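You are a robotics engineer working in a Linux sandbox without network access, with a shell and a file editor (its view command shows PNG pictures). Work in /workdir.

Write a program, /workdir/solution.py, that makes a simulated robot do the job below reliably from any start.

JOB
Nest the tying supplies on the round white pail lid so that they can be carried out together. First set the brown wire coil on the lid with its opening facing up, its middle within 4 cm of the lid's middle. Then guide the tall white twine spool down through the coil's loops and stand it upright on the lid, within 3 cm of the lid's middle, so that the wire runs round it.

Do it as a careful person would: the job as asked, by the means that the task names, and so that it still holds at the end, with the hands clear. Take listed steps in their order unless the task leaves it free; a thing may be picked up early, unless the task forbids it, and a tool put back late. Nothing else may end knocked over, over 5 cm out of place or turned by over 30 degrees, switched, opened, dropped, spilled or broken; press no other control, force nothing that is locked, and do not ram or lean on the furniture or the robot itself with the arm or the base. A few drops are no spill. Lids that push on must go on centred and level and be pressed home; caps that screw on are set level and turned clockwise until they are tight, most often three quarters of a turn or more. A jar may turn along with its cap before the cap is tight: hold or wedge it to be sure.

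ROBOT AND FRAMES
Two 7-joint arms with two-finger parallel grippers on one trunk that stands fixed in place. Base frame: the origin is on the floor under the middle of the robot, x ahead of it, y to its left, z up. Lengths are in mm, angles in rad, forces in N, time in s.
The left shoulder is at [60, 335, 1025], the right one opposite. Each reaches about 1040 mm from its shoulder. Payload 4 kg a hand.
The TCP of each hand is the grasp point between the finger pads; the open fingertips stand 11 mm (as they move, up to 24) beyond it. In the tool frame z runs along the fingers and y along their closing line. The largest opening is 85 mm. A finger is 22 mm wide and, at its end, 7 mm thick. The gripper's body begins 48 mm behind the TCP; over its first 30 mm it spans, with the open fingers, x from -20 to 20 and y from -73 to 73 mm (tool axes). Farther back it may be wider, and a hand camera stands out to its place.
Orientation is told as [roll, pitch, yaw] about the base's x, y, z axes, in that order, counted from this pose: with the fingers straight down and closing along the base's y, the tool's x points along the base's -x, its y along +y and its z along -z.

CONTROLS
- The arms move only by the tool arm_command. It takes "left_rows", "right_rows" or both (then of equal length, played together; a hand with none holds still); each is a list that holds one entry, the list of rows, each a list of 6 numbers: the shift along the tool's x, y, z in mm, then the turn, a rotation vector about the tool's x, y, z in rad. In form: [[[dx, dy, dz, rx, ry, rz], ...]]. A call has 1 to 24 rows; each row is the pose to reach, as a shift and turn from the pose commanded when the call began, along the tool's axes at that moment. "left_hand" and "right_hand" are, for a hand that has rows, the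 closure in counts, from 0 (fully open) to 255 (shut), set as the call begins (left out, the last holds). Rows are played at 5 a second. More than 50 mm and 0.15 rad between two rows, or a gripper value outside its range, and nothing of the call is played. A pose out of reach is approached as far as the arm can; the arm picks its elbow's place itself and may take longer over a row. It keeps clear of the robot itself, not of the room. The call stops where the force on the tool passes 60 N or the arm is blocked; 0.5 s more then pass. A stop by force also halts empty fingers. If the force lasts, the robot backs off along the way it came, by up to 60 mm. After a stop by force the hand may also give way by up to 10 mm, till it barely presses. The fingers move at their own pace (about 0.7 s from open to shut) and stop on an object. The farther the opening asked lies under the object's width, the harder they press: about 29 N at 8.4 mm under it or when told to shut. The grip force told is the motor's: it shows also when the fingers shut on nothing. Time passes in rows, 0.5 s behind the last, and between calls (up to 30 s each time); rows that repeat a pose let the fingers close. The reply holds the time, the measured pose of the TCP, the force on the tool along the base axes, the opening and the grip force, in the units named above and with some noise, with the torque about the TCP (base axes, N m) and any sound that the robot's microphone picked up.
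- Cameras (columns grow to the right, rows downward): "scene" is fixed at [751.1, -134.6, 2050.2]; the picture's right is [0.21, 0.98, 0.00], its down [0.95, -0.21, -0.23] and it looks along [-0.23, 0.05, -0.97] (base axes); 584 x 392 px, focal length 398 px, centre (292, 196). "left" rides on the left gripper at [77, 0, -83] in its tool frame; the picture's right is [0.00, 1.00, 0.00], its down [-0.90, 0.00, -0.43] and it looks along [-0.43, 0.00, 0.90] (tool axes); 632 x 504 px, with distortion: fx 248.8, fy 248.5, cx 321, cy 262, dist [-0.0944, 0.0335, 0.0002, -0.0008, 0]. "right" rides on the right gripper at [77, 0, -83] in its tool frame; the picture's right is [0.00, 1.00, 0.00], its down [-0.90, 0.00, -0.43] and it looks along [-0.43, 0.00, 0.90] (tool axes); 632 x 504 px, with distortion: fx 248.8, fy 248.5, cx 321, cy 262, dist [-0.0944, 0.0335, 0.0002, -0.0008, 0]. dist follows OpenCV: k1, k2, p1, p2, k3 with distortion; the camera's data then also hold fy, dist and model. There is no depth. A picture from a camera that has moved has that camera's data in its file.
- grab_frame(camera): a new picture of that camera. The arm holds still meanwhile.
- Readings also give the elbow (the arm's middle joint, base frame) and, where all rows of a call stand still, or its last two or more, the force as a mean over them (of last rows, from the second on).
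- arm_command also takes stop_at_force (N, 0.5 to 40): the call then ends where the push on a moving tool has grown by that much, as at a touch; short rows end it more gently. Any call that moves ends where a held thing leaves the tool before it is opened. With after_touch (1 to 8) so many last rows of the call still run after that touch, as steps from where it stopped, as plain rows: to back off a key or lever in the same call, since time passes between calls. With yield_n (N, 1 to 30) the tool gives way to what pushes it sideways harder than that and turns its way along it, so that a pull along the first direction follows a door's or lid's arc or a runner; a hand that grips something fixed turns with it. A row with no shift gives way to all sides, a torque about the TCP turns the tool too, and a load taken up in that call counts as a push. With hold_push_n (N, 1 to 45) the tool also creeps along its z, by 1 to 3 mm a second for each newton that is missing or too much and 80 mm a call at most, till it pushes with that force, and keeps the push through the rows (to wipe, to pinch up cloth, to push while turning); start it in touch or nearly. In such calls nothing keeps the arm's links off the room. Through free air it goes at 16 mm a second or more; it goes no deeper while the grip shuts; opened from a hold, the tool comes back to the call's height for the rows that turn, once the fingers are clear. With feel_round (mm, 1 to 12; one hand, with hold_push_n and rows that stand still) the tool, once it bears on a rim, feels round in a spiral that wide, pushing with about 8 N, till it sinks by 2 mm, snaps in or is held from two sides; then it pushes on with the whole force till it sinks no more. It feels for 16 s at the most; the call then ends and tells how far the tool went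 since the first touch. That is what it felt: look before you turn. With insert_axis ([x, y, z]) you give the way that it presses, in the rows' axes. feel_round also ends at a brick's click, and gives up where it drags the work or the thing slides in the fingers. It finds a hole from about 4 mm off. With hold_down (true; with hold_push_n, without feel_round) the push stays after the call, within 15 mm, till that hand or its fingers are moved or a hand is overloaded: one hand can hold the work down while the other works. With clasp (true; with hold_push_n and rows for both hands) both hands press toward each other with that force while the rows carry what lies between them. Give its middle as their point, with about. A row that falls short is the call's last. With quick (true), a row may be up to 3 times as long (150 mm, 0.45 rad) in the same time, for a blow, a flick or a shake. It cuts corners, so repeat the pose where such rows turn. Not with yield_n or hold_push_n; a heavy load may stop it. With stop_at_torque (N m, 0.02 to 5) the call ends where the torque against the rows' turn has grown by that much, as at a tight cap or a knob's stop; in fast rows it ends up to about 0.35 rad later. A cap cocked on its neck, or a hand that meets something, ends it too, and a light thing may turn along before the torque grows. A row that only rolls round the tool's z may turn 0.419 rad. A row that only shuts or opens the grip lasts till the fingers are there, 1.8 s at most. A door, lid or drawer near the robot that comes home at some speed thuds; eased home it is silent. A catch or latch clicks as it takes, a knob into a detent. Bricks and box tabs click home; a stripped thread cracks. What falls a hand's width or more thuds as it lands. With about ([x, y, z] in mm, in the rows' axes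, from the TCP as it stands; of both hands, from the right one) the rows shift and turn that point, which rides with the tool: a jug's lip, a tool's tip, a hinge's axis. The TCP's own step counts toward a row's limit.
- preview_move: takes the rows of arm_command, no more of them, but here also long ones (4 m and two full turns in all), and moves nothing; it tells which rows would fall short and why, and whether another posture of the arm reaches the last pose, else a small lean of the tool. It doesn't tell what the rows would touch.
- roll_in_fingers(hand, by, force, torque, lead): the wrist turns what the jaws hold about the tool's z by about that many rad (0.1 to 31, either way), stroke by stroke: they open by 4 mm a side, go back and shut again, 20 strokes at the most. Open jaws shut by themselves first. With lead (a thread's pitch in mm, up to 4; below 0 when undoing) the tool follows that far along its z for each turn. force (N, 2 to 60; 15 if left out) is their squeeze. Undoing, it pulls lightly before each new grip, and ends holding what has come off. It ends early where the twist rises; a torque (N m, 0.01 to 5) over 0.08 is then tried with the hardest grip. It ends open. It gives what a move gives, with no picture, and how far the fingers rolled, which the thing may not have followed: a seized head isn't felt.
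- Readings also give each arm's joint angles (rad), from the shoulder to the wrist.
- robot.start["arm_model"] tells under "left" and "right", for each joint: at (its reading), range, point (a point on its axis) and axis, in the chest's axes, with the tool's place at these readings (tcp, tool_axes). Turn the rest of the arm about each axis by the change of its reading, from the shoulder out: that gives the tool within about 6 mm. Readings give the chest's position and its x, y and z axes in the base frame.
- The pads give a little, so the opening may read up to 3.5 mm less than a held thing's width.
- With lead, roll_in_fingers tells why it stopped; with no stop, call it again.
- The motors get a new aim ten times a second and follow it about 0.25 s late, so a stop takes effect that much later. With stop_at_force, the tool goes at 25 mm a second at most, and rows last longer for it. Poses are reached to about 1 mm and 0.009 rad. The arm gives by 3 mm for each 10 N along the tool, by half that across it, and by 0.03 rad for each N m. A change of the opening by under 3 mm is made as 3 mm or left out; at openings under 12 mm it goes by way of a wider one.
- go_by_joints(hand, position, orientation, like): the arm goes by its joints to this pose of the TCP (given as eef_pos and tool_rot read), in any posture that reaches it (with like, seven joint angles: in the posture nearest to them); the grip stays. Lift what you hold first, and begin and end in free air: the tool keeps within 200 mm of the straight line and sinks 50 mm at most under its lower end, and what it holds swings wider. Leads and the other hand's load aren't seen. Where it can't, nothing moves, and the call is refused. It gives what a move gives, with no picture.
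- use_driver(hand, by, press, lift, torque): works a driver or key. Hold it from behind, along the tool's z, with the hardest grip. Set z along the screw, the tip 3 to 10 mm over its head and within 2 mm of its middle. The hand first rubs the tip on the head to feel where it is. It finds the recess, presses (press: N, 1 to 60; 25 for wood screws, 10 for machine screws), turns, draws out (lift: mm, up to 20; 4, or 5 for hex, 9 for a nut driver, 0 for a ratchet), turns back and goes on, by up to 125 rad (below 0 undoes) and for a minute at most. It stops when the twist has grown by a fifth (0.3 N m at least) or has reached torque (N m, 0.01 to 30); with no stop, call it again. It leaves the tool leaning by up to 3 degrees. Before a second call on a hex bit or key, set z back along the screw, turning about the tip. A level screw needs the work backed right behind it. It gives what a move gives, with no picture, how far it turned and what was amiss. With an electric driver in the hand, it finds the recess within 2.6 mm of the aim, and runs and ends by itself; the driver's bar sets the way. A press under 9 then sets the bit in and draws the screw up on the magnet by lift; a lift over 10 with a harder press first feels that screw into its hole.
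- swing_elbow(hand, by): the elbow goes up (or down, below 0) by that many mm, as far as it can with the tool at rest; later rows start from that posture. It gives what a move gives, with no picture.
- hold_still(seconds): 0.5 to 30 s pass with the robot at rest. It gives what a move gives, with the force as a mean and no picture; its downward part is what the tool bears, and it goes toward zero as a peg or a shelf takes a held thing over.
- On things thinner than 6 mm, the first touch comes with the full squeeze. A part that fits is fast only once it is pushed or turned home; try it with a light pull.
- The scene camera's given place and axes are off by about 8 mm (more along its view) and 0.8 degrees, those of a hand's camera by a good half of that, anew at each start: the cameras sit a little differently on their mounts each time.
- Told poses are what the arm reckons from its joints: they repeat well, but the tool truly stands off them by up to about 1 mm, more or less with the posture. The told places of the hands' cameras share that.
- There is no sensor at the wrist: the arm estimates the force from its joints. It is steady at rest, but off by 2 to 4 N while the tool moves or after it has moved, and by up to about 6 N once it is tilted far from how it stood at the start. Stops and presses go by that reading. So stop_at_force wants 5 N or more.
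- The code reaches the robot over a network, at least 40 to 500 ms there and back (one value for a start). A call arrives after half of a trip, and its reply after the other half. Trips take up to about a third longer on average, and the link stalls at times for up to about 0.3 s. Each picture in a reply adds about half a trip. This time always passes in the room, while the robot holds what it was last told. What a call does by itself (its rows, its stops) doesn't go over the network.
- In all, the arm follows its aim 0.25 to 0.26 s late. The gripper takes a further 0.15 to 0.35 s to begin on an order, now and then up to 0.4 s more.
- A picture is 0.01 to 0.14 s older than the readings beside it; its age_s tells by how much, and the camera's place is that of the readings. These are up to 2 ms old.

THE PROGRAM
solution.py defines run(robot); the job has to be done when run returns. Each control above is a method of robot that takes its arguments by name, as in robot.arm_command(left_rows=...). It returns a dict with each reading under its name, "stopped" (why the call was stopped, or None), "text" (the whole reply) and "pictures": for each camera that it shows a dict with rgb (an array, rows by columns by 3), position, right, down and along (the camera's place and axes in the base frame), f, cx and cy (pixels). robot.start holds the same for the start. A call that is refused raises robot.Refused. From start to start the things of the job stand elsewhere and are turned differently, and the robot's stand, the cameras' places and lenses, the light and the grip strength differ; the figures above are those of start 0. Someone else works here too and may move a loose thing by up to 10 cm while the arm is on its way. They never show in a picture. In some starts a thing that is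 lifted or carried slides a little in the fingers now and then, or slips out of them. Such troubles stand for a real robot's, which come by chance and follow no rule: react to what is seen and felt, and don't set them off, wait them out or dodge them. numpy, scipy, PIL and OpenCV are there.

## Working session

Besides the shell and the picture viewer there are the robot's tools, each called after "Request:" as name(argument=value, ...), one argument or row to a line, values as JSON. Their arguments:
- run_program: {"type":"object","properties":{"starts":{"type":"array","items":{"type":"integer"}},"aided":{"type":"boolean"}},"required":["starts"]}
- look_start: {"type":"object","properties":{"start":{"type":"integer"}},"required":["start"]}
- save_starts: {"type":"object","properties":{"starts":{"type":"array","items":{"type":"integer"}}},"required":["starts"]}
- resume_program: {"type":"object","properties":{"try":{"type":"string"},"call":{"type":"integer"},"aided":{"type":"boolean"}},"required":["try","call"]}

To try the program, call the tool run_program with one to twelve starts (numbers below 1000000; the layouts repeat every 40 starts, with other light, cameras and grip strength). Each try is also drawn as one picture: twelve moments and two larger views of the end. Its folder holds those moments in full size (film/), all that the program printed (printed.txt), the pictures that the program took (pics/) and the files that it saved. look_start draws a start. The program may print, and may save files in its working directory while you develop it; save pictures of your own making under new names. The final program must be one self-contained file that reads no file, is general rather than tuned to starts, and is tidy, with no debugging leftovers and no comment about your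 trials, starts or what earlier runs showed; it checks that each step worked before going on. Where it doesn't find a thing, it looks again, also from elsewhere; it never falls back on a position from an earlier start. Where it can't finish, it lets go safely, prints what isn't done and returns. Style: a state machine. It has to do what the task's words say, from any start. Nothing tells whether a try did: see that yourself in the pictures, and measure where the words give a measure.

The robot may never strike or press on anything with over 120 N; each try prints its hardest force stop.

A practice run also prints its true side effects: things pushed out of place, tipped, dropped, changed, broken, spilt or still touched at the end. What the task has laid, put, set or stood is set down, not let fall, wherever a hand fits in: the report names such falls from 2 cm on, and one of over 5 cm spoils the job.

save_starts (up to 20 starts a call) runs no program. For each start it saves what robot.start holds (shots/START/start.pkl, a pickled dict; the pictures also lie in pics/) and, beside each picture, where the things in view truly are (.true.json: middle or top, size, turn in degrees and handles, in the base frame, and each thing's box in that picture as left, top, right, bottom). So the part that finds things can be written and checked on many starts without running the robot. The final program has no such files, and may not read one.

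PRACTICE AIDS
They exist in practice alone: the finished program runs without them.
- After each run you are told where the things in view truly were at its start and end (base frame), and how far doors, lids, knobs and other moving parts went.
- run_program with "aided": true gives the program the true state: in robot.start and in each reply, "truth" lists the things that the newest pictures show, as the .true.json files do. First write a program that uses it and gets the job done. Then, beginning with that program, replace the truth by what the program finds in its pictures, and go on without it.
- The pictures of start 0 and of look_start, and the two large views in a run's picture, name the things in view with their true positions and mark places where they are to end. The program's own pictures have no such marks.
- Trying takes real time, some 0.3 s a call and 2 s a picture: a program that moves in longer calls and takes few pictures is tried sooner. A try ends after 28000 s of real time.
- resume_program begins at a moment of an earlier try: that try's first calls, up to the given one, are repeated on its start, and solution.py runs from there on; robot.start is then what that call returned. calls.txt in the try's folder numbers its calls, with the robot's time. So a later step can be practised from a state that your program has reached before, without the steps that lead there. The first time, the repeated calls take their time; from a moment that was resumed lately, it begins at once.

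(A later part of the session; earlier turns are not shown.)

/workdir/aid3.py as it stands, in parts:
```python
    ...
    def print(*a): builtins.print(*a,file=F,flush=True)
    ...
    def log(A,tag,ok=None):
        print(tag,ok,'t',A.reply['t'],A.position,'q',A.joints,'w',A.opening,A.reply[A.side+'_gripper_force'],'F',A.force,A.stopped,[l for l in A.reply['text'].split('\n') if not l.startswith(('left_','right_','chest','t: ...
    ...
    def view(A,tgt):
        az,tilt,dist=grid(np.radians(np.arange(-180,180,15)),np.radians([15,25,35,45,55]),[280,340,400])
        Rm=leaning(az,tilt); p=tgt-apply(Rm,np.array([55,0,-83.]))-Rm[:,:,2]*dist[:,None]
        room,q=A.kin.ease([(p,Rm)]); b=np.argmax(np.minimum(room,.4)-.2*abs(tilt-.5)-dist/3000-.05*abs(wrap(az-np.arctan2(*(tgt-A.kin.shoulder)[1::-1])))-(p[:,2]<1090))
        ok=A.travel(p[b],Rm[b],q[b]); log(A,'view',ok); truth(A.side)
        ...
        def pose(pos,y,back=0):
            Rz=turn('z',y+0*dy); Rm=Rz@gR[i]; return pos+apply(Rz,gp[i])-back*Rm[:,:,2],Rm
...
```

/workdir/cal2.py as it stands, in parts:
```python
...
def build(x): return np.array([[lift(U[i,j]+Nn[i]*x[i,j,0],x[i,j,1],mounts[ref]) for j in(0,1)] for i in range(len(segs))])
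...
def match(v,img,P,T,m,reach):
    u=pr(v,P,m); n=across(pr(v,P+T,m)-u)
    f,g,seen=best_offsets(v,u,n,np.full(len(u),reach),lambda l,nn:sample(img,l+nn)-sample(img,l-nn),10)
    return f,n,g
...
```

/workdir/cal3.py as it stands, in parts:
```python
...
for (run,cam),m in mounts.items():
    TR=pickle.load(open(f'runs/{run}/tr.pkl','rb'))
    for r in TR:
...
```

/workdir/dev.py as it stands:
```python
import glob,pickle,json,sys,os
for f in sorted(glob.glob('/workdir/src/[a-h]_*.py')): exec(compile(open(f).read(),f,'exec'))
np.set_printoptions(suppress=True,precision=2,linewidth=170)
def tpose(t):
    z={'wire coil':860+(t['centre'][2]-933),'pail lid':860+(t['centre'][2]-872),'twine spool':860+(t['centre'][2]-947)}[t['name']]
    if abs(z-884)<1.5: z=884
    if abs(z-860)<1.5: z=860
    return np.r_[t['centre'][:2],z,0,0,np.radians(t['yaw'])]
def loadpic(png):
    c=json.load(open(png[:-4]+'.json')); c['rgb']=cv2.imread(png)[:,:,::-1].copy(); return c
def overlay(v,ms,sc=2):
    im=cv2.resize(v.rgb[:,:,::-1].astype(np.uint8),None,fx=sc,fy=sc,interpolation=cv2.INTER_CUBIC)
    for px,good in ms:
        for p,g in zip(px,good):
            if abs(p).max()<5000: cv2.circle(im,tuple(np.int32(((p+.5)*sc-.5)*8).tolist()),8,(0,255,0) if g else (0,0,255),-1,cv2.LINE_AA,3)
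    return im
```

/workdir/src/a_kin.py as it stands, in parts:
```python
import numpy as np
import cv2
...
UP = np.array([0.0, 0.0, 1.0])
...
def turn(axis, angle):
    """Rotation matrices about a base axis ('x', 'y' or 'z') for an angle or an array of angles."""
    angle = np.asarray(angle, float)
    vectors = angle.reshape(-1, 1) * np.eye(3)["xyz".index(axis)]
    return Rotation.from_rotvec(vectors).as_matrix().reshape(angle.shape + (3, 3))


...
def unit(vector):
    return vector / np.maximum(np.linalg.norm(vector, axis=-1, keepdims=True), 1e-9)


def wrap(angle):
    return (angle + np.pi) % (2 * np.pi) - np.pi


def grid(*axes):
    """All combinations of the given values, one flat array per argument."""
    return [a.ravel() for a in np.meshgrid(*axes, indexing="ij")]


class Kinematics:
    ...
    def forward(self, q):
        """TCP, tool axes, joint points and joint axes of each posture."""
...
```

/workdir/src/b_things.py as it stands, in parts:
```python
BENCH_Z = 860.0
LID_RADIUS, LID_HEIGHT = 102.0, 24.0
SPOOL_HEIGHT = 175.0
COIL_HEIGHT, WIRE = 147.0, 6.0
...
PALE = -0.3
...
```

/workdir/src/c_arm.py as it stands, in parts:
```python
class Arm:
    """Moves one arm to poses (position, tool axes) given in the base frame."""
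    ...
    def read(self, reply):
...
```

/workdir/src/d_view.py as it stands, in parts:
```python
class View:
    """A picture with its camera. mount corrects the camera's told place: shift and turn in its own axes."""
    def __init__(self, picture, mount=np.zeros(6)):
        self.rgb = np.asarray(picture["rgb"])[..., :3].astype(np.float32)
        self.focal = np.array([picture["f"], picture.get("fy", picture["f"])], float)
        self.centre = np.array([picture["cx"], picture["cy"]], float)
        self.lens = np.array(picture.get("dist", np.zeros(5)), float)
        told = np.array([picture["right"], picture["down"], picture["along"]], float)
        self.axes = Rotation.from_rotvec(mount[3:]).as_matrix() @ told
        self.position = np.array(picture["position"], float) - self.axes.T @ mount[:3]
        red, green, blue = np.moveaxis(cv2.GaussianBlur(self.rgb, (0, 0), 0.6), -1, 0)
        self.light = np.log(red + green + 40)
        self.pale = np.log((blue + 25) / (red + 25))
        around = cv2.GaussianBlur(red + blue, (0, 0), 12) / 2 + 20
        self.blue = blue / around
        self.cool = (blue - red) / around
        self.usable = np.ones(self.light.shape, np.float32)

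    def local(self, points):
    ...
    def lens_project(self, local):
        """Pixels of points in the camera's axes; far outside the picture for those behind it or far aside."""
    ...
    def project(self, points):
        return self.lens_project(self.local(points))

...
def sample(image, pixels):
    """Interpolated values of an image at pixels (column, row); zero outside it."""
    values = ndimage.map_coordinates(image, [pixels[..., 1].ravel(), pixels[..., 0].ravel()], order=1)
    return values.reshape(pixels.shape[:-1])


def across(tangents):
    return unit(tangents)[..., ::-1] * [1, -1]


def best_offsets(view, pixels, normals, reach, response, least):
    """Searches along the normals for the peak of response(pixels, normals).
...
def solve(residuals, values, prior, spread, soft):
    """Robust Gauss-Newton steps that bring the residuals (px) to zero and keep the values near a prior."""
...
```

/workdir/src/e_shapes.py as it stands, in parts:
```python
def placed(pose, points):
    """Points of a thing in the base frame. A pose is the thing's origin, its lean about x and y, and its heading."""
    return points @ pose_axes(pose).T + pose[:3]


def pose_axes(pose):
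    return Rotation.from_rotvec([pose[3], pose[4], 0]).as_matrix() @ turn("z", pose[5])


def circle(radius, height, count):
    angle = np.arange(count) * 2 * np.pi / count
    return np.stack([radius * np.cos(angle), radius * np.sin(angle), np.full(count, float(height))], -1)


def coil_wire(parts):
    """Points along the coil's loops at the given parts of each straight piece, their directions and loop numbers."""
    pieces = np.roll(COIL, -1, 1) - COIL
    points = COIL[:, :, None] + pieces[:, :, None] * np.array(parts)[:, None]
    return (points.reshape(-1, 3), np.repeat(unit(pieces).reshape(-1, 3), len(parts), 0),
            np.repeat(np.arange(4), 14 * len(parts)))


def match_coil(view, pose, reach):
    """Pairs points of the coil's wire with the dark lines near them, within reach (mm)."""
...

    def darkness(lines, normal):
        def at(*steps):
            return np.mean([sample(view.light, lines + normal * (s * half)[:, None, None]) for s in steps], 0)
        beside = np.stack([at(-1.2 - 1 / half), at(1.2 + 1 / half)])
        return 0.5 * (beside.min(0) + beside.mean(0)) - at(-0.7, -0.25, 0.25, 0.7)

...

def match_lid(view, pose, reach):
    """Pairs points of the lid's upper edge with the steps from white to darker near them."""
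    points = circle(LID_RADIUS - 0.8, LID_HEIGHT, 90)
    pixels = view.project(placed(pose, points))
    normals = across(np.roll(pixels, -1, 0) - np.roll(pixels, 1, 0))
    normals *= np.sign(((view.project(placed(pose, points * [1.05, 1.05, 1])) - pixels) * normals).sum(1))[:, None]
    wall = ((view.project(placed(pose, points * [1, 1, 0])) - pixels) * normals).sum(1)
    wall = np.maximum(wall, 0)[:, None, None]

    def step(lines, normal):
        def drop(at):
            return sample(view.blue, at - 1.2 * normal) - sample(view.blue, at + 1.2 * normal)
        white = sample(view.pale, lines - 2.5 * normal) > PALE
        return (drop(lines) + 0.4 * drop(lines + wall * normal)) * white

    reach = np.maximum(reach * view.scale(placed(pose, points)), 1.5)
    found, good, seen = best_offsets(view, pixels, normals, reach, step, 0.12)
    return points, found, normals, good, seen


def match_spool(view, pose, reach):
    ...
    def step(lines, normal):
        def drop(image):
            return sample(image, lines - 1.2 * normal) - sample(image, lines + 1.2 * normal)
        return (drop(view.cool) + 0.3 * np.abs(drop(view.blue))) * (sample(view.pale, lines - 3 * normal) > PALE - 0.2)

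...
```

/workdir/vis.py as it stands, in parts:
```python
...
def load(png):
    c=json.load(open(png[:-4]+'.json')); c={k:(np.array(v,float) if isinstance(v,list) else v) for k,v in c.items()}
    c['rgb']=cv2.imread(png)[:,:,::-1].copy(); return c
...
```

```bash
cd /workdir; sed -i 's/^SPOOL_PROFILE = .*/SPOOL_PROFILE = [(15.0, 0.0), (35.5, 17.5), (40.0, 88.0), (40.2, 140.0), (30.5, 170.0), (10.0, 175.0)]/' src/b_things.py
cat >> src/e_shapes.py <<'E'


Fit = namedtuple("Fit", "pose agreement support")
STANDING = np.array([50, 50, 1.0, 0.002, 0.002, 0.3])
LOOSE = np.array([30, 30, 15, 0.1, 0.1, 0.2])


def fit(view, match, pose, spread=STANDING, reaches=(14, 10, 7, 5, 3, 2.5), axes=np.eye(6)):
    """Adjusts a pose to the picture. agreement is the share of the visible outline that fits, support its points."""
    change = np.zeros(6)
    for reach in reaches:
        points, found, normals, good, seen = match(view, pose + change @ axes, reach)

        def residuals(values):
            return ((view.project(placed(pose + values @ axes, points)) - found) * normals).sum(1)[good]

        soft = max(0.8, 0.3 * reach * float(view.scale(pose[:3])))
        change = solve(residuals, change, np.zeros(6), spread, soft)
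    tolerance = np.maximum(1.0, 1.5 * view.scale(placed(pose + change @ axes, points)))[good]
    support = int((np.abs(residuals(change)) < tolerance).sum())
    return Fit(pose + change @ axes, support / max(seen.sum(), 1), support)


def floor_grid(area, step, height):
    """Points [row, column] over an area (x from, x to, y from, y to) at a height."""
    x, y = np.meshgrid(np.arange(area[0], area[1], step), np.arange(area[2], area[3], step), indexing="ij")
    return np.stack([x, y, np.full(x.shape, float(height))], -1)


def peaks(score, count, apart):
    """Indices of the highest separate peaks of a map."""
    tops = np.argwhere(score == ndimage.maximum_filter(score, apart))
    return [tuple(top) for top in tops[np.argsort(-score[tuple(tops.T)])[:count]]]


def whiteness(view):
    """From +1 on white and grey things to -1 on coloured or dark ones; 0 where nothing can be seen."""
    white = np.minimum((view.pale - PALE) / 0.1, (view.light - np.median(view.light) + 0.7) / 0.2)
    return np.clip(white, -1, 1) * view.usable


def guess_lid(view, area):
    """Likely poses of the lid: white inside its circle and not white round it."""
    places, white = floor_grid(area, 8, BENCH_Z), whiteness(view)
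    rings = [(circle(50, LID_HEIGHT, 6), 0.3), (circle(90, LID_HEIGHT, 20), 1), (circle(120, LID_HEIGHT / 2, 20), -1)]
    score = sum(weight * sample(white, view.project(places[:, :, None] + ring)).mean(2) for ring, weight in rings)
    return [np.r_[places[peak], 0, 0, 0] for peak in peaks(score, 3, 9)]


def barrel_score(view, white, one_end, other_end):
    """How well white fills the spool's outline between the middles of its round ends, and ends there."""
    a, b = view.project(one_end), view.project(other_end)
    along = unit(b - a + 1e-6)
    score = 0
    for centre, point, outward in ((a, one_end, -along), (b, other_end, along), ((a + b) / 2, one_end, None)):
        radius = SPOOL_RADIUS * view.scale(point)[..., None]
        for angle in (-1.57, 1.57) if outward is None else (-1.57, -0.8, 0, 0.8, 1.57):
            ray = across(along) * np.sin(angle) + (0 if outward is None else outward * np.cos(angle))
            score = score + sample(white, centre + 0.65 * radius * ray) - sample(white, centre + 1.35 * radius * ray)
    return score


def guess_spool(view, area, base=BENCH_Z):
    """Likely poses of the spool standing at a height."""
    places = floor_grid(area, 7, base)
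    score = barrel_score(view, whiteness(view), places + 40 * UP, places + 140 * UP)
    return [np.r_[places[peak], 0, 0, 0] for peak in peaks(score, 4, 7)]


def guess_coil(view, area, base=BENCH_Z):
    """Likely poses of the coil standing at a height: thin dark lines wherever its wire would show."""
    step, border = 4, 40
    wide = np.array(area) + step * border * np.array([-1, 1, -1, 1])
    width = int(np.clip(2.5 * WIRE * view.focal[0] / (view.position[2] - base - 60), 5, 17)) | 1
    closed = cv2.morphologyEx(view.light, cv2.MORPH_CLOSE, np.ones((width, width), np.uint8))
    lines = np.clip((closed - view.light - 0.06) / 0.2, 0, 1)
    lines = cv2.GaussianBlur(cv2.dilate(lines, np.ones((width // 3, width // 3), np.uint8)), (0, 0), width / 7)
    lines = (lines - 0.8 * cv2.GaussianBlur(lines, (0, 0), 2 * width)) * view.usable
    layers = [sample(lines, view.project(floor_grid(wide, step, base + 3 + 7 * i))) for i in range(21)]
    rows, columns = (n - 2 * border for n in layers[0].shape)
    wire = coil_wire([0.25, 0.75])[0]
    headings = np.radians(np.arange(0, 360, 4))
    score = np.zeros((len(headings), rows, columns), np.float32)
    for total, heading in zip(score, headings):
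        for x, y, z in wire @ turn("z", heading).T:
            row, column = border + round(x / step), border + round(y / step)
            total += layers[round((z - 3) / 7)][row:row + rows, column:column + columns]
    places = floor_grid(area, step, base)
    return [np.r_[places[row, column], 0, 0, headings[i]] for i, row, column in peaks(score, 5, 9)]


def best_fit(view, match, guesses, spread=STANDING):
    fits = [fit(view, match, guess, spread) for guess in guesses]
    return max(fits, key=lambda f: f.agreement * f.support)
E
sed -i 's/^import numpy as np$/from collections import namedtuple\n\nimport numpy as np/' src/a_kin.py
sed -i 's/^SPOOL_HEIGHT = 175.0/SPOOL_RADIUS, SPOOL_HEIGHT = 40.0, 175.0/' src/b_things.py
cat > src/f_hand.py <<'E'


CAMERA_AT = np.array([77.0, 0.0, -83.0])
CAMERA_AXES = np.array([[0.0, 1.0, 0.0], [-0.9026, 0.0, -0.4305], [-0.4305, 0.0, 0.9026]])
MOUNT_SPREAD = np.array([5, 5, 8, 0.007, 0.007, 0.007])
# Straight pieces of the open gripper's outline as its camera sees it: both ends in tool axes, for the +y half.
GRIPPER_OUTLINE = np.array([
    [-7.0, 40.9, -29.5, -7.9, 41.4, 1.6], [-2.6, 40.7, 4.0, 7.4, 41.2, 5.1],
    [9.8, 54.0, -10.8, 9.8, 54.1, -27.3], [14.5, 51.7, -33.5, 14.7, 53.4, -35.7],
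    [8.9, 60.3, -35.1, 10.7, 63.7, -38.3], [14.5, 66.1, -38.7, 14.5, 68.7, -39.5],
    [14.6, 69.9, -40.5, 14.9, 71.1, -45.1], [14.7, 70.9, -47.3, 14.9, 69.6, -56.3],
    [-5.5, 29.7, -51.3, -3.2, 41.0, -37.9], [9.6, 17.1, -53.6, 10.0, 20.0, -55.3],
    [9.7, 20.9, -55.9, 9.7, 23.2, -58.3], [11.7, 8.5, -51.8, 12.5, 14.1, -52.2],
    [12.3, 2.2, -53.5, 12.4, 6.3, -52.5]]).reshape(-1, 2, 3)
MIRROR = np.array([1, -1, 1])


def tool_to_camera(points, mount):
    return (points - CAMERA_AT) @ CAMERA_AXES.T @ Rotation.from_rotvec(mount[3:]).as_matrix().T + mount[:3]


def find_mount(view, brightness):
    """How a hand's camera sits, from the outline of its open gripper in the mean of its pictures."""
    first, last = GRIPPER_OUTLINE[:, 0], GRIPPER_OUTLINE[:, 1]
    half = np.concatenate([first + part * (last - first) for part in np.linspace(0, 1, 4)])
    directions = np.tile(unit(last - first), (4, 1))
    points, directions = np.r_[half, half * MIRROR], np.r_[directions, -directions * MIRROR]

    def outline(mount):
        pixels = view.lens_project(tool_to_camera(points, mount))
        return pixels, across(view.lens_project(tool_to_camera(points + directions, mount)) - pixels)

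    def rise(pixels, normals):
        return sample(brightness, pixels + normals) - sample(brightness, pixels - normals)

    shifts = np.stack(grid(np.arange(-16, 16.1, 1.25), np.arange(-16, 16.1, 1.25), np.arange(-27, 27.1, 1.8)), 1)
    pixels = view.lens_project(tool_to_camera(points[::3], np.zeros(6)) + shifts[:, None])
    normals = 4 * outline(np.zeros(6))[1][::3]
    inside, outside = sample(brightness, pixels - normals), sample(brightness, pixels + normals)
    score = (np.clip((outside - inside) / (outside + inside + 20), 0, 0.4) * (inside > 0)).sum(1)
    mount = np.r_[shifts[np.argmax(score)], 0, 0, 0]
    for reach in (8, 6, 4, 3, 2, 2):
        pixels, normals = outline(mount)
        found, good, _ = best_offsets(view, pixels, normals, np.full(len(pixels), reach), rise, 8)
        mount = solve(lambda m: ((outline(m)[0] - found) * normals).sum(1)[good],
                      mount, np.zeros(6), MOUNT_SPREAD, max(0.6, reach / 4))
    return mount


def box(x, y, z):
    return np.stack(grid(x, y, z), 1).astype(float)


def hide_gripper(view, mount, opening):
    """Marks the part of a hand's picture that its own gripper fills."""
    pad, ahead = opening / 2, 13 * (1 - (min(opening, 85) / 85) ** 2)
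    finger = box([-11, 11], [pad - 1, pad + 13], [-38 + ahead, 9 + ahead])
    links = np.r_[box([-8, 16], [pad, pad + 30], [-34 + ahead]), box([-8, 16], [20, 74], [-60, -80])]
    for part in (finger, finger * MIRROR, links, links * MIRROR, box([-13, 13], [-26, 26], [-51, -75])):
        pixels = view.lens_project(tool_to_camera(part, mount))
        hull = cv2.convexHull(np.clip(pixels, -3000, 3000).astype(np.int32))
        cv2.fillConvexPoly(view.usable, hull, 0)
        cv2.polylines(view.usable, [hull], True, 0, 10)


def hide_arm(view, arm):
    """Marks the part of a picture that an arm covers."""
    tcp, _, joints, _ = arm.kin.forward(arm.joints[None])
    chain = np.r_[joints[0, [0, 1, 3, 5]], tcp - 40 * arm.rot[:, 2]]
    balls = np.concatenate([np.linspace(a, b, 14) for a, b in zip(chain, chain[1:])])
    for pixel, scale in zip(view.project(balls), view.scale(balls)):
        if np.abs(pixel).max() < 2000:
            cv2.circle(view.usable, (int(pixel[0]), int(pixel[1])), int(min(55 * scale, 300)), 0, -1)
E
python3 - <<'E'
s=open('/workdir/src/d_view.py').read()
s=s.replace("""        self.usable = np.ones(self.light.shape, np.float32)
""","""        self.usable = np.pad(np.ones(np.array(self.light.shape) - 10, np.float32), 5)
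""")
open('/workdir/src/d_view.py','w').write(s)
E
cat > ev1.py <<'E'
exec(open('dev.py').read())
import time
class FR: pass
AREA=(250,900,-750,750)
G={'wire coil':(guess_coil,match_coil),'pail lid':(guess_lid,match_lid),'twine spool':(guess_spool,match_spool)}
for s in range(30):
    st=pickle.load(open(f'shots/{s}/start.pkl','rb')); rb=FR(); rb.start=st
    T={t['name']:t for t in json.load(open(f'shots/{s}/pics/000_scene.true.json'))['things']}
    v=View(st['pictures']['scene'])
    for side in('left','right'): hide_arm(v,Arm(rb,side))
    out=[]; t0=time.time()
    for n,(g,m) in G.items():
        fs=sorted([fit(v,m,p,np.array([50,50,10,.005,.005,.3])) for p in g(v,AREA)],key=lambda f:-f.agreement*f.support); f=fs[0]; tp=tpose(T[n])
        o=[x for x in fs if np.linalg.norm(x.pose[:2]-f.pose[:2])>40]
        out.append(f"{n[:4]} d{np.linalg.norm(f.pose[:2]-tp[:2]):4.0f} "+(f"y{np.degrees(wrap(f.pose[5]-tp[5])):4.0f} " if n=='wire coil' else '')+f"a{f.agreement:.2f} s{f.support:3d}"+(f" ({o[0].agreement:.2f} {o[0].support:3d})" if o else ' '*11))
    print(s,' | '.join(out),round(time.time()-t0,1))
E
python3 ev1.py
```

```text
0 wire d   2 y   1 a1.00 s 20 (0.00   0) | pail d   4 a1.00 s 90 (0.17  15) | twin d   5 a0.89 s 80 (0.18  16) 1.4
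1 wire d  13 y   0 a1.00 s 82 (0.08   4) | pail d  11 a1.00 s 90 (0.32  22) | twin d  12 a0.94 s 85 (0.35  24) 1.2
2 wire d  11 y   0 a1.00 s 29 (0.00   0) | pail d   8 a1.00 s 90 (0.24  22) | twin d   8 a0.96 s 86 (0.34  31) 1.3
3 wire d   4 y  -1 a0.00 s  0 (0.00   0) | pail d   6 a1.00 s 90 (0.26  22) | twin d  13 a0.90 s 81 (0.37  33) 1.2
4 wire d  29 y  -0 a0.98 s126 (0.11   9) | pail d  31 a1.00 s 90 (0.27  22) | twin d  29 a0.92 s 83 (0.36  32) 1.3
5 wire d 186 y 126 a0.40 s  2 (0.00   0) | pail d   7 a1.00 s 55 (0.35  18) | twin d   4 a0.99 s 89 (0.47  42) 1.3
6 wire d   8 y  -0 a1.00 s123 (0.24  23) | pail d   5 a1.00 s 90 (0.17  15) | twin d 515 a0.27 s 24 (0.03   3) 1.3
7 wire d  19 y  -0 a0.98 s113 (0.16  20) | pail d  10 a0.94 s 80 (0.32  15) | twin d   8 a0.91 s 82 (0.32  28) 1.2
8 wire d  15 y  -2 a0.00 s  0 (0.00   0) | pail d  14 a1.00 s 90            | twin d  15 a1.00 s 90 (0.47  42) 1.3
9 wire d   5 y  -1 a1.00 s 68 (0.28  13) | pail d   9 a1.00 s 90            | twin d  13 a0.84 s 76 (0.24  22) 1.3
10 wire d  18 y  -0 a0.97 s103 (0.19  15) | pail d  11 a0.99 s 89 (0.26  10) | twin d   8 a0.97 s 87 (0.29  26) 1.3
11 wire d   4 y   0 a1.00 s 82 (0.16  13) | pail d   5 a1.00 s 90            | twin d  10 a0.98 s 88 (0.34  31) 1.2
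12 wire d  21 y  -1 a0.80 s  8 (0.00   0) | pail d  20 a0.98 s 88 (0.23  21) | twin d  17 a1.00 s 90 (0.46  41) 1.3
13 wire d  16 y-178 a0.00 s  0 (0.00   0) | pail d   9 a1.00 s 90            | twin d  10 a1.00 s 90 (0.42  38) 1.3
14 wire d  20 y   0 a1.00 s 51 (0.39  17) | pail d  22 a1.00 s 90 (0.23  21) | twin d  26 a0.99 s 89 (0.28  25) 1.2
15 wire d 277 y -22 a0.19 s  7 (0.33   1) | pail d   3 a1.00 s 90 (0.30  24) | twin d   3 a1.00 s 90 (0.40  36) 1.2
16 wire d  14 y   0 a1.00 s110 (0.11   6) | pail d  19 a1.00 s 59 (0.26  18) | twin d  20 a0.89 s 80 (0.34  31) 1.2
17 wire d   6 y  -1 a1.00 s122 (0.12  20) | pail d  17 a1.00 s 90            | twin d  17 a0.96 s 86 (0.42  38) 1.3
18 wire d  16 y   0 a1.00 s121 (0.26  33) | pail d  15 a0.99 s 68 (0.18  14) | twin d  18 a0.89 s 80 (0.41  26) 1.2
19 wire d  12 y   1 a1.00 s143 (0.11  12) | pail d   9 a1.00 s 90 (0.28  10) | twin d   9 a0.95 s 52 (0.16  14) 1.3
20 wire d  14 y  -0 a0.90 s139 (0.35  53) | pail d  10 a1.00 s 90            | twin d   8 a0.69 s 62 (0.32  29) 1.3
21 wire d   7 y-175 a1.00 s 19 (0.06   4) | pail d   5 a1.00 s 90 (0.21  19) | twin d   9 a0.96 s 86 (0.30  27) 1.2
22 wire d   3 y   0 a1.00 s106 (0.09  15) | pail d   1 a1.00 s 90            | twin d   5 a0.84 s 76 (0.36  32) 1.2
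23 wire d  14 y 178 a1.00 s 30 (0.24  11) | pail d  18 a0.96 s 77 (0.27  24) | twin d  16 a0.94 s 85 (0.27  24) 1.2
24 wire d   3 y   1 a1.00 s 98 (0.15  16) | pail d   7 a1.00 s 90 (0.31  12) | twin d  11 a0.88 s 79 (0.36  32) 1.2
25 wire d  12 y  -0 a1.00 s 49 (0.49  23) | pail d  15 a0.42 s 38 (0.30  22) | twin d  18 a0.92 s 83 (0.33  30) 1.3
26 wire d   6 y  -1 a1.00 s 94 (0.08  11) | pail d   5 a0.99 s 82 (0.22  14) | twin d   4 a0.97 s 87            1.3
27 wire d  15 y   1 a1.00 s 73 (0.13  14) | pail d   7 a0.91 s 64 (0.63  22) | twin d  11 a0.97 s 87 (0.46  25) 1.3
28 wire d  14 y 179 a0.66 s 38 (0.07   5) | pail d  11 a1.00 s 90 (0.23  19) | twin d  10 a0.98 s 88 (0.17  15) 1.2
29 wire d  19 y   0 a1.00 s102 (0.15  21) | pail d  14 a0.99 s 89 (0.26  20) | twin d  15 a0.98 s 88 (0.27  24) 1.3
```

```bash
cd /workdir
cat > t.py <<'E'
exec(open('dev.py').read())
class FR: pass
out=[]
for s in (5,6,15,25):
    st=pickle.load(open(f'shots/{s}/start.pkl','rb')); rb=FR(); rb.start=st
    v=View(st['pictures']['scene'])
    for side in('left','right'): hide_arm(v,Arm(rb,side))
    w=whiteness(v); out.append(np.hstack([v.rgb[:,:,::-1],np.repeat((w[...,None]+1)*127,3,2)]).astype(np.uint8))
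cv2.imwrite('a.png',np.vstack(out))
E
python3 t.py
```

```text
(no output)
```

View /workdir/a.png

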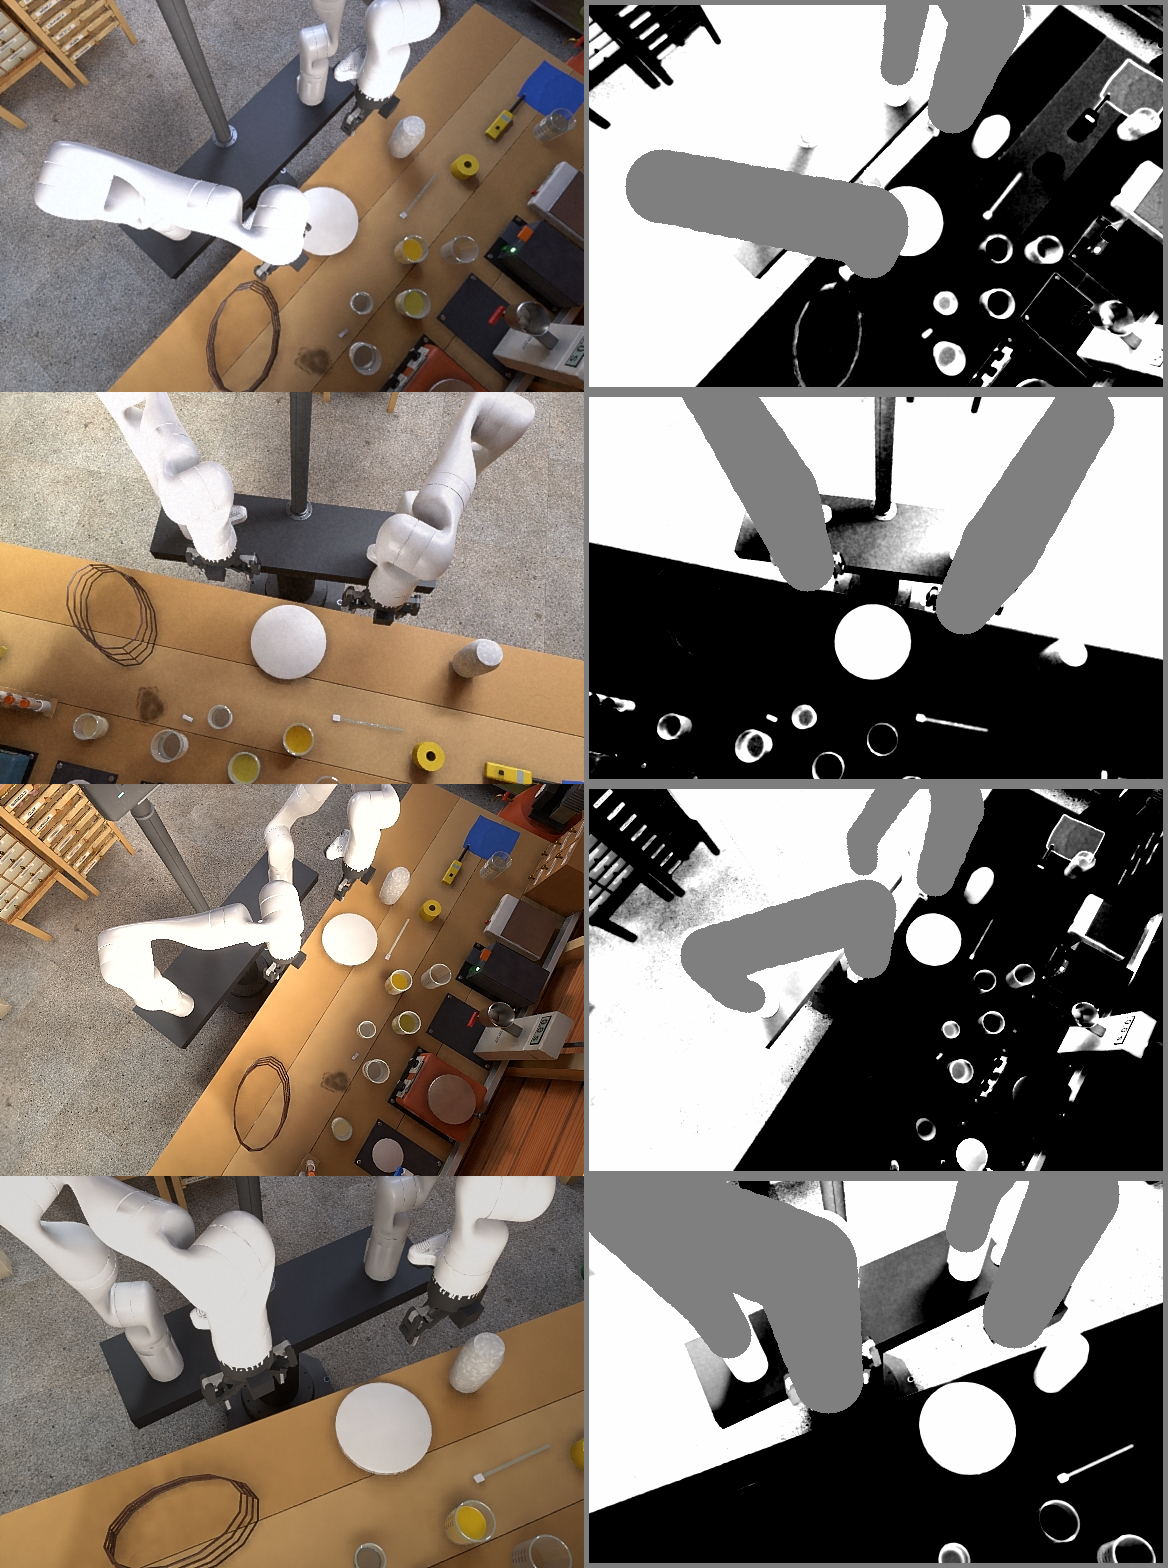

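```bash
cd /workdir; python3 - <<'E'
s=open('src/d_view.py').read()
s=s.replace("""        self.light = np.log(red + green + 40)
        self.pale = np.log((blue + 25) / (red + 25))
""","""        light, pale = np.log(red + green + 40), np.log((blue + 25) / (red + 25))
        bench = (pale < -0.3) & (green > 0.62 * red) & (green > blue) & (blue > 0.3 * red) & (red > 70)
        self.light = light - (np.median(light[bench]) if bench.any() else 5.9)
        self.pale = pale - (np.median(pale[bench]) if bench.any() else -0.55)
""")
open('src/d_view.py','w').write(s)
s=open('src/e_shapes.py').read()
s=s.replace("0.4 * drop(lines + wall * normal)) * white","drop(lines + wall * normal)) * white").replace("step, 0.12)","step, 0.2)").replace("> PALE - 0.2)","> PALE / 3)")
s=s.replace("(view.light - np.median(view.light) + 0.7) / 0.2","(view.light + 0.7) / 0.2")
open('src/e_shapes.py','w').write(s)
E
sed -i 's/^PALE = .*/PALE = 0.2/' src/b_things.py
cat > ev2.py <<'E'
exec(open('dev.py').read())
import time
AREA=(250,900,-750,750)
G={'wire coil':(guess_coil,match_coil),'pail lid':(guess_lid,match_lid),'twine spool':(guess_spool,match_spool)}
mounts=pickle.load(open('mounts.pkl','rb'))
for f in sorted(glob.glob('runs/007_*/tr.pkl')):
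    run=f.split('/')[1]; TR=pickle.load(open(f,'rb')); acc={'left':[],'right':[]}; M={}; out=[]; cnt={}
    for r in TR:
        cam=r['cam']
        if cam=='scene': continue
        p,R,o=r['arms'][cam]; v=View(r['pic'])
        if o>84:
            acc[cam].append(v.rgb[...,:2].mean(2)); M[cam]=find_mount(v,np.mean(acc[cam],0))
        v=View(r['pic'],M[cam]); hide_gripper(v,M[cam],o)
        T={t['name']:t for t in r['truth']}; k=cnt[cam,r['tag']]=cnt.get((cam,r['tag']),-1)+1
        jobs={('left','',0):['twine spool'],('right','',0):['pail lid'],('right','',1):['wire coil'],('right','pregrasp',0):['wire coil'],('right','over lid',0):['pail lid','wire coil'],('right','released',0):['pail lid','wire coil'],('left','',1):['pail lid','wire coil'],('left','pregrasp',0):['twine spool'],('left','end',0):['twine spool']}.get((cam,r['tag'],k),[])
        for n in jobs:
            g,m=G[n]; tp=tpose(T[n])
            if r['tag']=='': ft=best_fit(v,m,g(v,AREA) if tp[2]<870 else g(v,AREA,884))
            else: ft=fit(v,m,tp+[4,-4,0,0,0,.03],LOOSE if r['tag']=='over lid' and n=='wire coil' else STANDING)
            e=ft.pose[:3]-tp[:3]; e=R.T@e
            out.append(f"{n[0]}{r['tag'][:1]} {np.hypot(e[0],e[2]):.0f},{e[1]:.1f} {ft.agreement:.1f}/{ft.support}")
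    print(run[9:],' |'.join(out))
E
python3 ev2.py; python3 ev1.py | awk '{print}' | cut -d'|' -f2,3 | awk '{ if ($0 !~ /a(0\.[89]|1\.0).*a(0\.[89]|1\.0)/) print NR-1,$0}'
```

```text
0 t 1,0.1 1.0/90 |p 1,-1.1 1.0/90 |w 2,-0.5 1.0/107 |wp 2,0.1 0.9/83 |po 1,-0.7 1.0/61 |wo 2,-1.1 0.9/25 |pr 1,-0.9 0.7/60 |wr 1,-0.8 0.9/78 |p 1,0.2 0.7/66 |w 2,-0.1 1.0/146 |tp 1,0.5 1.0/90 |te 1,0.5 0.5/42
1 t 1,-0.4 1.0/89 |p 3,0.8 1.0/90 |w 3,0.8 1.0/86 |wp 1,-0.0 0.9/86 |po 2,1.6 0.9/54 |wo 7,0.5 0.9/22 |pr 2,0.8 0.9/69 |wr 2,0.9 0.9/86 |p 2,-0.4 0.8/72 |w 1,0.1 1.0/135 |tp 2,-0.2 1.0/90 |te 1,-0.0 0.5/41
12 t 1,-1.0 1.0/90 |p 3,1.1 1.0/90 |w 3,-0.1 1.0/84 |wp 1,-0.0 0.9/95 |po 3,-1.0 0.9/73 |wo 4,0.4 0.9/20 |pr 3,-0.9 0.8/71 |wr 1,0.2 0.9/105 |p 0,-0.6 0.8/73 |w 1,-0.3 0.9/143 |tp 0,-0.6 1.0/90 |te 0,-0.4 0.4/35
13 t 1,-0.7 1.0/90 |p 1,-0.0 1.0/90 |w 0,0.1 1.0/102 |wp 1,-0.2 1.0/95 |po 1,-0.2 0.9/50 |wo 3,-1.9 0.8/19 |pr 0,-0.5 0.9/69 |wr 1,-0.8 0.8/83 |p 1,-0.3 0.7/64 |w 1,-0.2 1.0/114 |tp 1,-0.3 1.0/90 |te 1,0.1 0.3/25
2 t 1,0.5 1.0/90 |p 2,-0.4 1.0/90 |w 2,-0.6 1.0/106 |wp 1,2.0 0.9/84 |po 2,0.3 0.9/47 |wo 3,0.1 1.0/31 |pr 3,1.3 0.8/68 |wr 2,1.6 0.9/80 |p 3,0.6 0.8/71 |w 3,0.3 1.0/80 |tp 1,0.6 1.0/87 |te 1,0.1 0.4/40
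3 t 1,0.1 1.0/89 |p 1,0.8 1.0/90 |w 1,1.3 1.0/94 |wp 1,0.6 1.0/97 |po 1,0.9 0.9/45 |wo 3,2.0 1.0/53 |pr 2,0.8 0.8/67 |wr 1,0.7 1.0/93 |p 1,0.5 0.8/71 |w 1,0.1 1.0/153 |tp 0,0.3 0.9/84 |te 0,-0.2 0.4/39
5 t 1,-0.5 1.0/89 |p 2,-0.5 1.0/90 |w 2,1.1 1.0/65 |wp 2,-1.6 0.9/80 |po 0,-0.6 0.8/56 |wo 16,-13.4 0.3/13 |pr 1,-0.5 0.9/71 |wr 1,-0.8 0.4/37 |p 2,-1.0 0.8/72 |w 1,-1.0 0.9/124 |tp 1,-0.1 1.0/89 |te 1,0.4 0.3/30
6 t 1,-0.8 1.0/88 |p 1,-0.1 1.0/90 |w 1,-0.6 1.0/105 |wp 1,0.6 1.0/89 |po 0,0.2 0.9/61 |wo 6,-10.6 0.7/14 |pr 0,-0.1 0.9/73 |wr 1,-0.2 0.7/65 |p 4,-0.6 0.8/76 |w 2,-0.2 0.9/124 |tp 0,1.4 0.9/84 |te 1,4.0 0.3/23
7 t 0,-0.1 1.0/90 |p 5,-0.6 1.0/90 |w 3,1.8 0.9/70 |wp 3,-0.1 1.0/85 |po 1,1.9 0.8/52 |wo 24,-19.3 0.5/14 |pr 1,0.6 0.8/68 |wr 3,-0.2 0.6/55 |p 1,0.1 0.8/71 |w 1,-0.3 0.9/129 |tp 0,-0.2 1.0/90 |te 0,-0.6 0.2/20
8 t 1,-0.3 1.0/90 |p 0,0.3 1.0/90 |w 1,0.5 1.0/82 |wp 1,-1.5 0.9/88 |po 0,-0.0 0.9/52 |wo 2,0.8 0.8/22 |pr 0,-0.6 0.9/72 |wr 1,-0.7 0.8/85 |p 1,-0.1 0.7/64 |w 2,0.6 0.9/120 |tp 1,-0.0 1.0/90 |te 1,0.1 0.5/43
6  pail d   5 a1.00 s 90 (0.13  12) | twin d 515 a0.27 s 24 (0.03   3) 1.2
20  pail d  10 a1.00 s 90            | twin d   9 a0.79 s 71 (0.39  35) 1.2
25  pail d  16 a0.49 s 44 (0.17  15) | twin d  18 a0.92 s 83 (0.34  31) 1.3
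```

```bash
cd /workdir; cat > t.py <<'E'
exec(open('dev.py').read())
mounts=pickle.load(open('mounts.pkl','rb')); out=[]
for run,tag in(('007_start5','over lid'),('007_start5','released'),('007_start7','over lid')):
    TR=pickle.load(open(f'runs/{run}/tr.pkl','rb')); r=[r for r in TR if r['tag']==tag][0]; m=mounts[run,'right']
    v=View(r['pic'],m); hide_gripper(v,m,r['arms']['right'][2]); tp=tpose([t for t in r['truth'] if t['name']=='wire coil'][0])
    mm=match_coil(v,tp,4); v.rgb[...,2]+=60*(1-v.usable); v.rgb=v.rgb.clip(0,255)
    out.append(overlay(v,[(mm[1][mm[4]],mm[3][mm[4]])],1))
cv2.imwrite('a.png',np.hstack(out))
for f in sorted(glob.glob('runs/007_*/tr.pkl')):
    TR=pickle.load(open(f,'rb')); s=int(f.split('/')[1][9:]); T0={t['name']:t for t in json.load(open(f'shots/{s}/pics/000_scene.true.json'))['things']}
    for r in TR[:4]:
        for t in r['truth']:
            if t['name'] in T0 and 'centre' in t and np.linalg.norm(np.subtract(t['centre'],T0[t['name']]['centre']))>2: print(s,r['tag'],t)
E
python3 t.py
```

```text
(no output)
```

View /workdir/a.png

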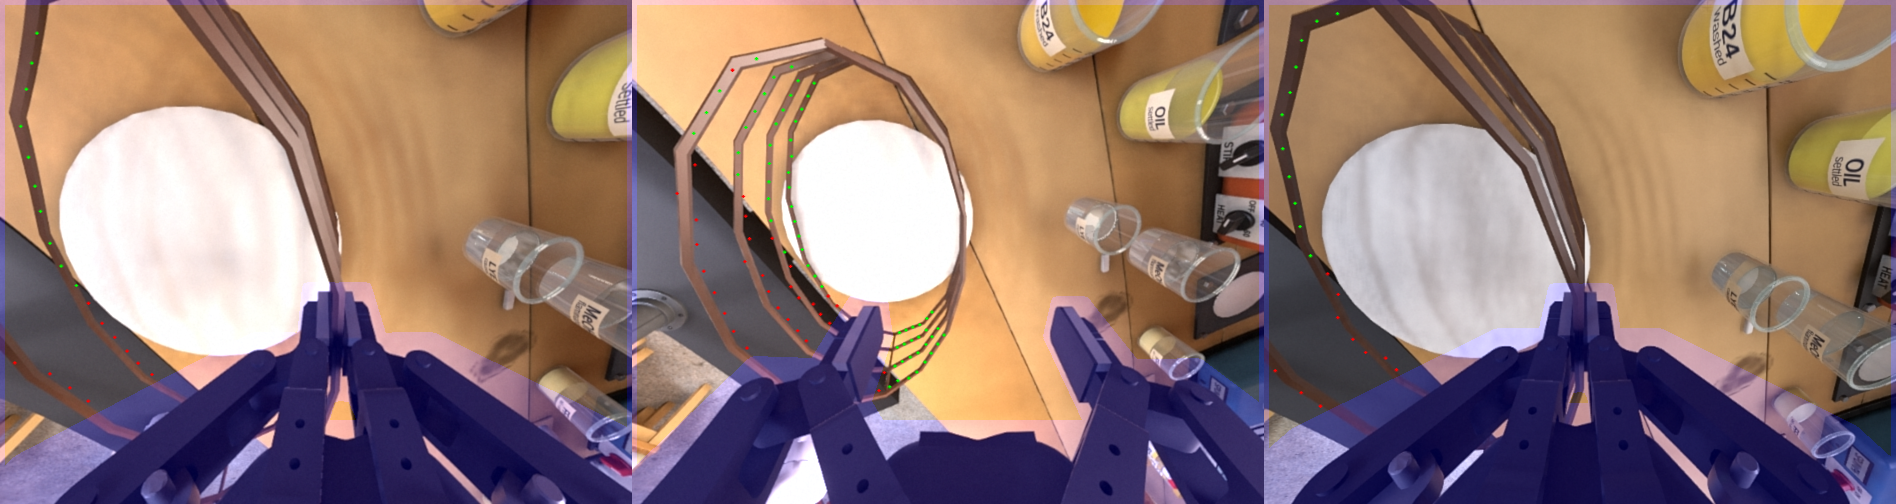

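```bash
cd /workdir
python3 - <<'E'
s=open('src/d_view.py').read()
s=s.replace("""        self.cool = (blue - red) / around
""","""        self.cool = (blue - red) / around
        self.wireless = self.light + 0.5 * np.clip((green - blue) / around, 0, 0.5)
""").replace("self.wireless","self.unlike_wire")
open('src/d_view.py','w').write(s)
s=open('src/e_shapes.py').read()
old=s[s.index("    def darkness(lines, normal):"):s.index("def match_lid")]
new='''    def strip(image, at, normal, *steps):
        return np.mean([sample(image, at + normal * (s * half)[:, None, None]) for s in steps], 0)

    def beside(image, at, normal):
        return np.stack([strip(image, at, normal, side * (1.2 + 1 / half)) for side in (-1, 1)])

    def darkness(lines, normal):
        sides = beside(view.unlike_wire, lines, normal)
        return (sides.min(0) + sides.mean(0)) / 2 - strip(view.unlike_wire, lines, normal, -0.7, -0.25, 0.25, 0.7)

    found, good, seen = best_offsets(view, pixels, normals, np.maximum(reach * scale, 1.2), darkness, 0.12)
    clear = alone & (beside(view.light, pixels[:, None], normals[:, None]).max((0, 2)) > -0.6)
    return points, found, normals, good & clear, seen & clear


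'''
s=s.replace(old,new)
s=s[:s.index("def best_fit")]
s=s.replace("reaches=(14, 10, 7, 5, 3, 2.5), axes=np.eye(6)):","reaches=(14, 10, 7, 5, 3, 2.5)):").replace("pose + change @ axes","pose + change").replace("pose + values @ axes","pose + values")
s+='''def best_fit(view, match, guesses, spread=STANDING):
    return max((fit(view, match, guess, spread) for guess in guesses), key=lambda f: f.agreement * f.support)


def lean_of(pose):
    return float(np.arccos(np.clip(pose_axes(pose)[2, 2], -1, 1)))


def apart(one, other):
    return float(np.linalg.norm(one[:2] - other[:2]))


def around(point, distance):
    return point[0] - distance, point[0] + distance, point[1] - distance, point[1] + distance


def bases(area, lid):
    """The surfaces that a thing may stand on, as (area, height)."""
    return [(area, BENCH_Z)] + ([] if lid is None else [(around(lid, 90), LID_TOP)])


def see_lid(view, area):
    found = best_fit(view, match_lid, guess_lid(view, area))
    return found.pose if found.agreement > 0.5 and found.support >= 30 else None


def see_coil(view, area, lid=None):
    """The coil's pose: level on the bench or the lid, or leaning on the lid's edge."""
    guesses = [guess for place, base in bases(area, lid) for guess in guess_coil(view, place, base)]
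    found = best_fit(view, match_coil, guesses, LOOSE)
    found = best_fit(view, match_coil, [found.pose, found.pose + [0, 0, 0, 0, 0, np.pi]], LOOSE)
    if found.agreement < 0.6 or found.support < 40:
        return None
    for _, base in bases(area, lid):
        if lean_of(found.pose) < 0.05 and abs(found.pose[2] - base) < 10:
            return fit(view, match_coil, np.r_[found.pose[:2], base, 0, 0, found.pose[5]]).pose
    return found.pose


def see_spool(view, area, lid=None):
    """The pose of the spool standing on the bench or the lid."""
    fits = [best_fit(view, match_spool, guess_spool(view, place, base)) for place, base in bases(area, lid)]
    found = max(fits, key=lambda f: f.agreement * f.support)
    return found.pose if found.agreement > 0.55 and found.support >= 40 else None
'''
open('src/e_shapes.py','w').write(s)
s=open('src/b_things.py').read()
s=s.replace("SPOOL_RADIUS, ","LID_TOP = BENCH_Z + LID_HEIGHT\nSPOOL_RADIUS, ")
open('src/b_things.py','w').write(s)
E
cat > t.py <<'E'
exec(open('dev.py').read())
import time
class FR: pass
AREA=(250,900,-750,750)
o=[]
for s in range(30):
    st=pickle.load(open(f'shots/{s}/start.pkl','rb')); rb=FR(); rb.start=st
    T={t['name']:t for t in json.load(open(f'shots/{s}/pics/000_scene.true.json'))['things']}
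    v=View(st['pictures']['scene'])
    for side in('left','right'): hide_arm(v,Arm(rb,side))
    o.append((s,[round(apart(g,tpose(T['wire coil']))) for g in guess_coil(v,AREA)[:1]],[round(apart(g,tpose(T['twine spool']))) for g in guess_spool(v,AREA)[:1]]))
print([x for x in o if x[1][0]>40 or x[2][0]>40])
mounts=pickle.load(open('mounts.pkl','rb'))
def sh(ft,tp): return f"{ft.pose[:3]-tp[:3]} l{np.degrees(lean_of(ft.pose)):.1f} {ft.agreement:.1f}/{ft.support}".replace('  ',' ')
for f in sorted(glob.glob('runs/007_*/tr.pkl')):
    run=f.split('/')[1]; TR=pickle.load(open(f,'rb'))
    r=[r for r in TR if r['tag']=='set'][-1]; m=mounts[run,'right']; v=View(r['pic'],m); hide_gripper(v,m,85); T={t['name']:t for t in r['truth']}
    tp=tpose(T['twine spool']); a=fit(v,match_spool,tp+[4,4,0,0,0,0]); b=fit(v,match_spool,tp+[4,4,3,0,0,0],LOOSE)
    r=[r for r in TR if r['tag']=='over lid'][-1]; v=View(r['pic'],m); hide_gripper(v,m,5); T={t['name']:t for t in r['truth']}; tc=tpose(T['wire coil']); c=fit(v,match_coil,tc+[3,3,0,0,0,.02],LOOSE)
    print(run[9:],sh(a,tp),'|',sh(b,tp),'|',sh(c,tc))
E
python3 t.py
```

```text
[(2, [8], [733]), (3, [4], [42]), (6, [8], [766]), (7, [16], [647]), (16, [25], [440]), (18, [15], [540]), (19, [9], [514])]
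0 [ -7.5 -10.22 -0.02] l0.0 0.4/14 | [ 1.79 -9.34 -11.3 ] l4.1 0.4/17 | [ 0.14 0.81 -0.67] l0.6 1.0/25
1 [-2.35 -3.7 -0. ] l0.0 0.2/6 | [ 2.15 -2.17 11.79] l3.6 0.3/6 | [ 0.66 -1.57 0.16] l1.3 1.0/26
12 [-0.79 -0.45 0.01] l0.0 0.4/13 | [ 1.66 10.32 18.46] l1.7 0.3/7 | [-6.52 1.77 -3.8 ] l3.3 0.7/19
13 [ -0.2 -17.46  0. ] l0.0 0.4/12 | [-2.77 -6.68 3.77] l1.7 0.4/12 | [-0.42 -0.12 -0.06] l0.6 0.9/21
2 [-4.66 -7.71 -0.03] l0.0 0.4/19 | [-5.33 -1.41 -1.05] l3.2 0.4/18 | [ 0.7 0.8 -0.1] l0.1 1.0/31
3 [9.19 7.6 0.02] l0.0 0.2/4 | [-1.73 -5.95 12.53] l1.9 0.3/7 | [ 1.51 -2.12 1.78] l0.5 1.0/54
5 [-1.73 2.  -0.05] l0.0 0.5/49 | [-1.09 2.16 0.45] l0.5 0.6/50 | [-5.8 -3.64 -6.44] l2.7 0.4/9
6 [0.79 2.36 0.32] l0.0 0.5/44 | [ -3.27 -25.6  9.95] l6.5 0.6/47 | [1.18 7.71 0.87] l2.2 0.6/13
7 [-1.61 0.27 0.28] l0.0 0.5/49 | [0.41 0.68 3.26] l2.1 0.6/50 | [ 1.64 -2.72 -0.1 ] l2.6 0.8/11
8 [ 0.46 -16.84 -0.01] l0.0 0.5/12 | [-11.4  -8.27 -6.18] l7.1 0.4/12 | [ 0.3 -1.01 1.56] l1.0 0.9/19
```

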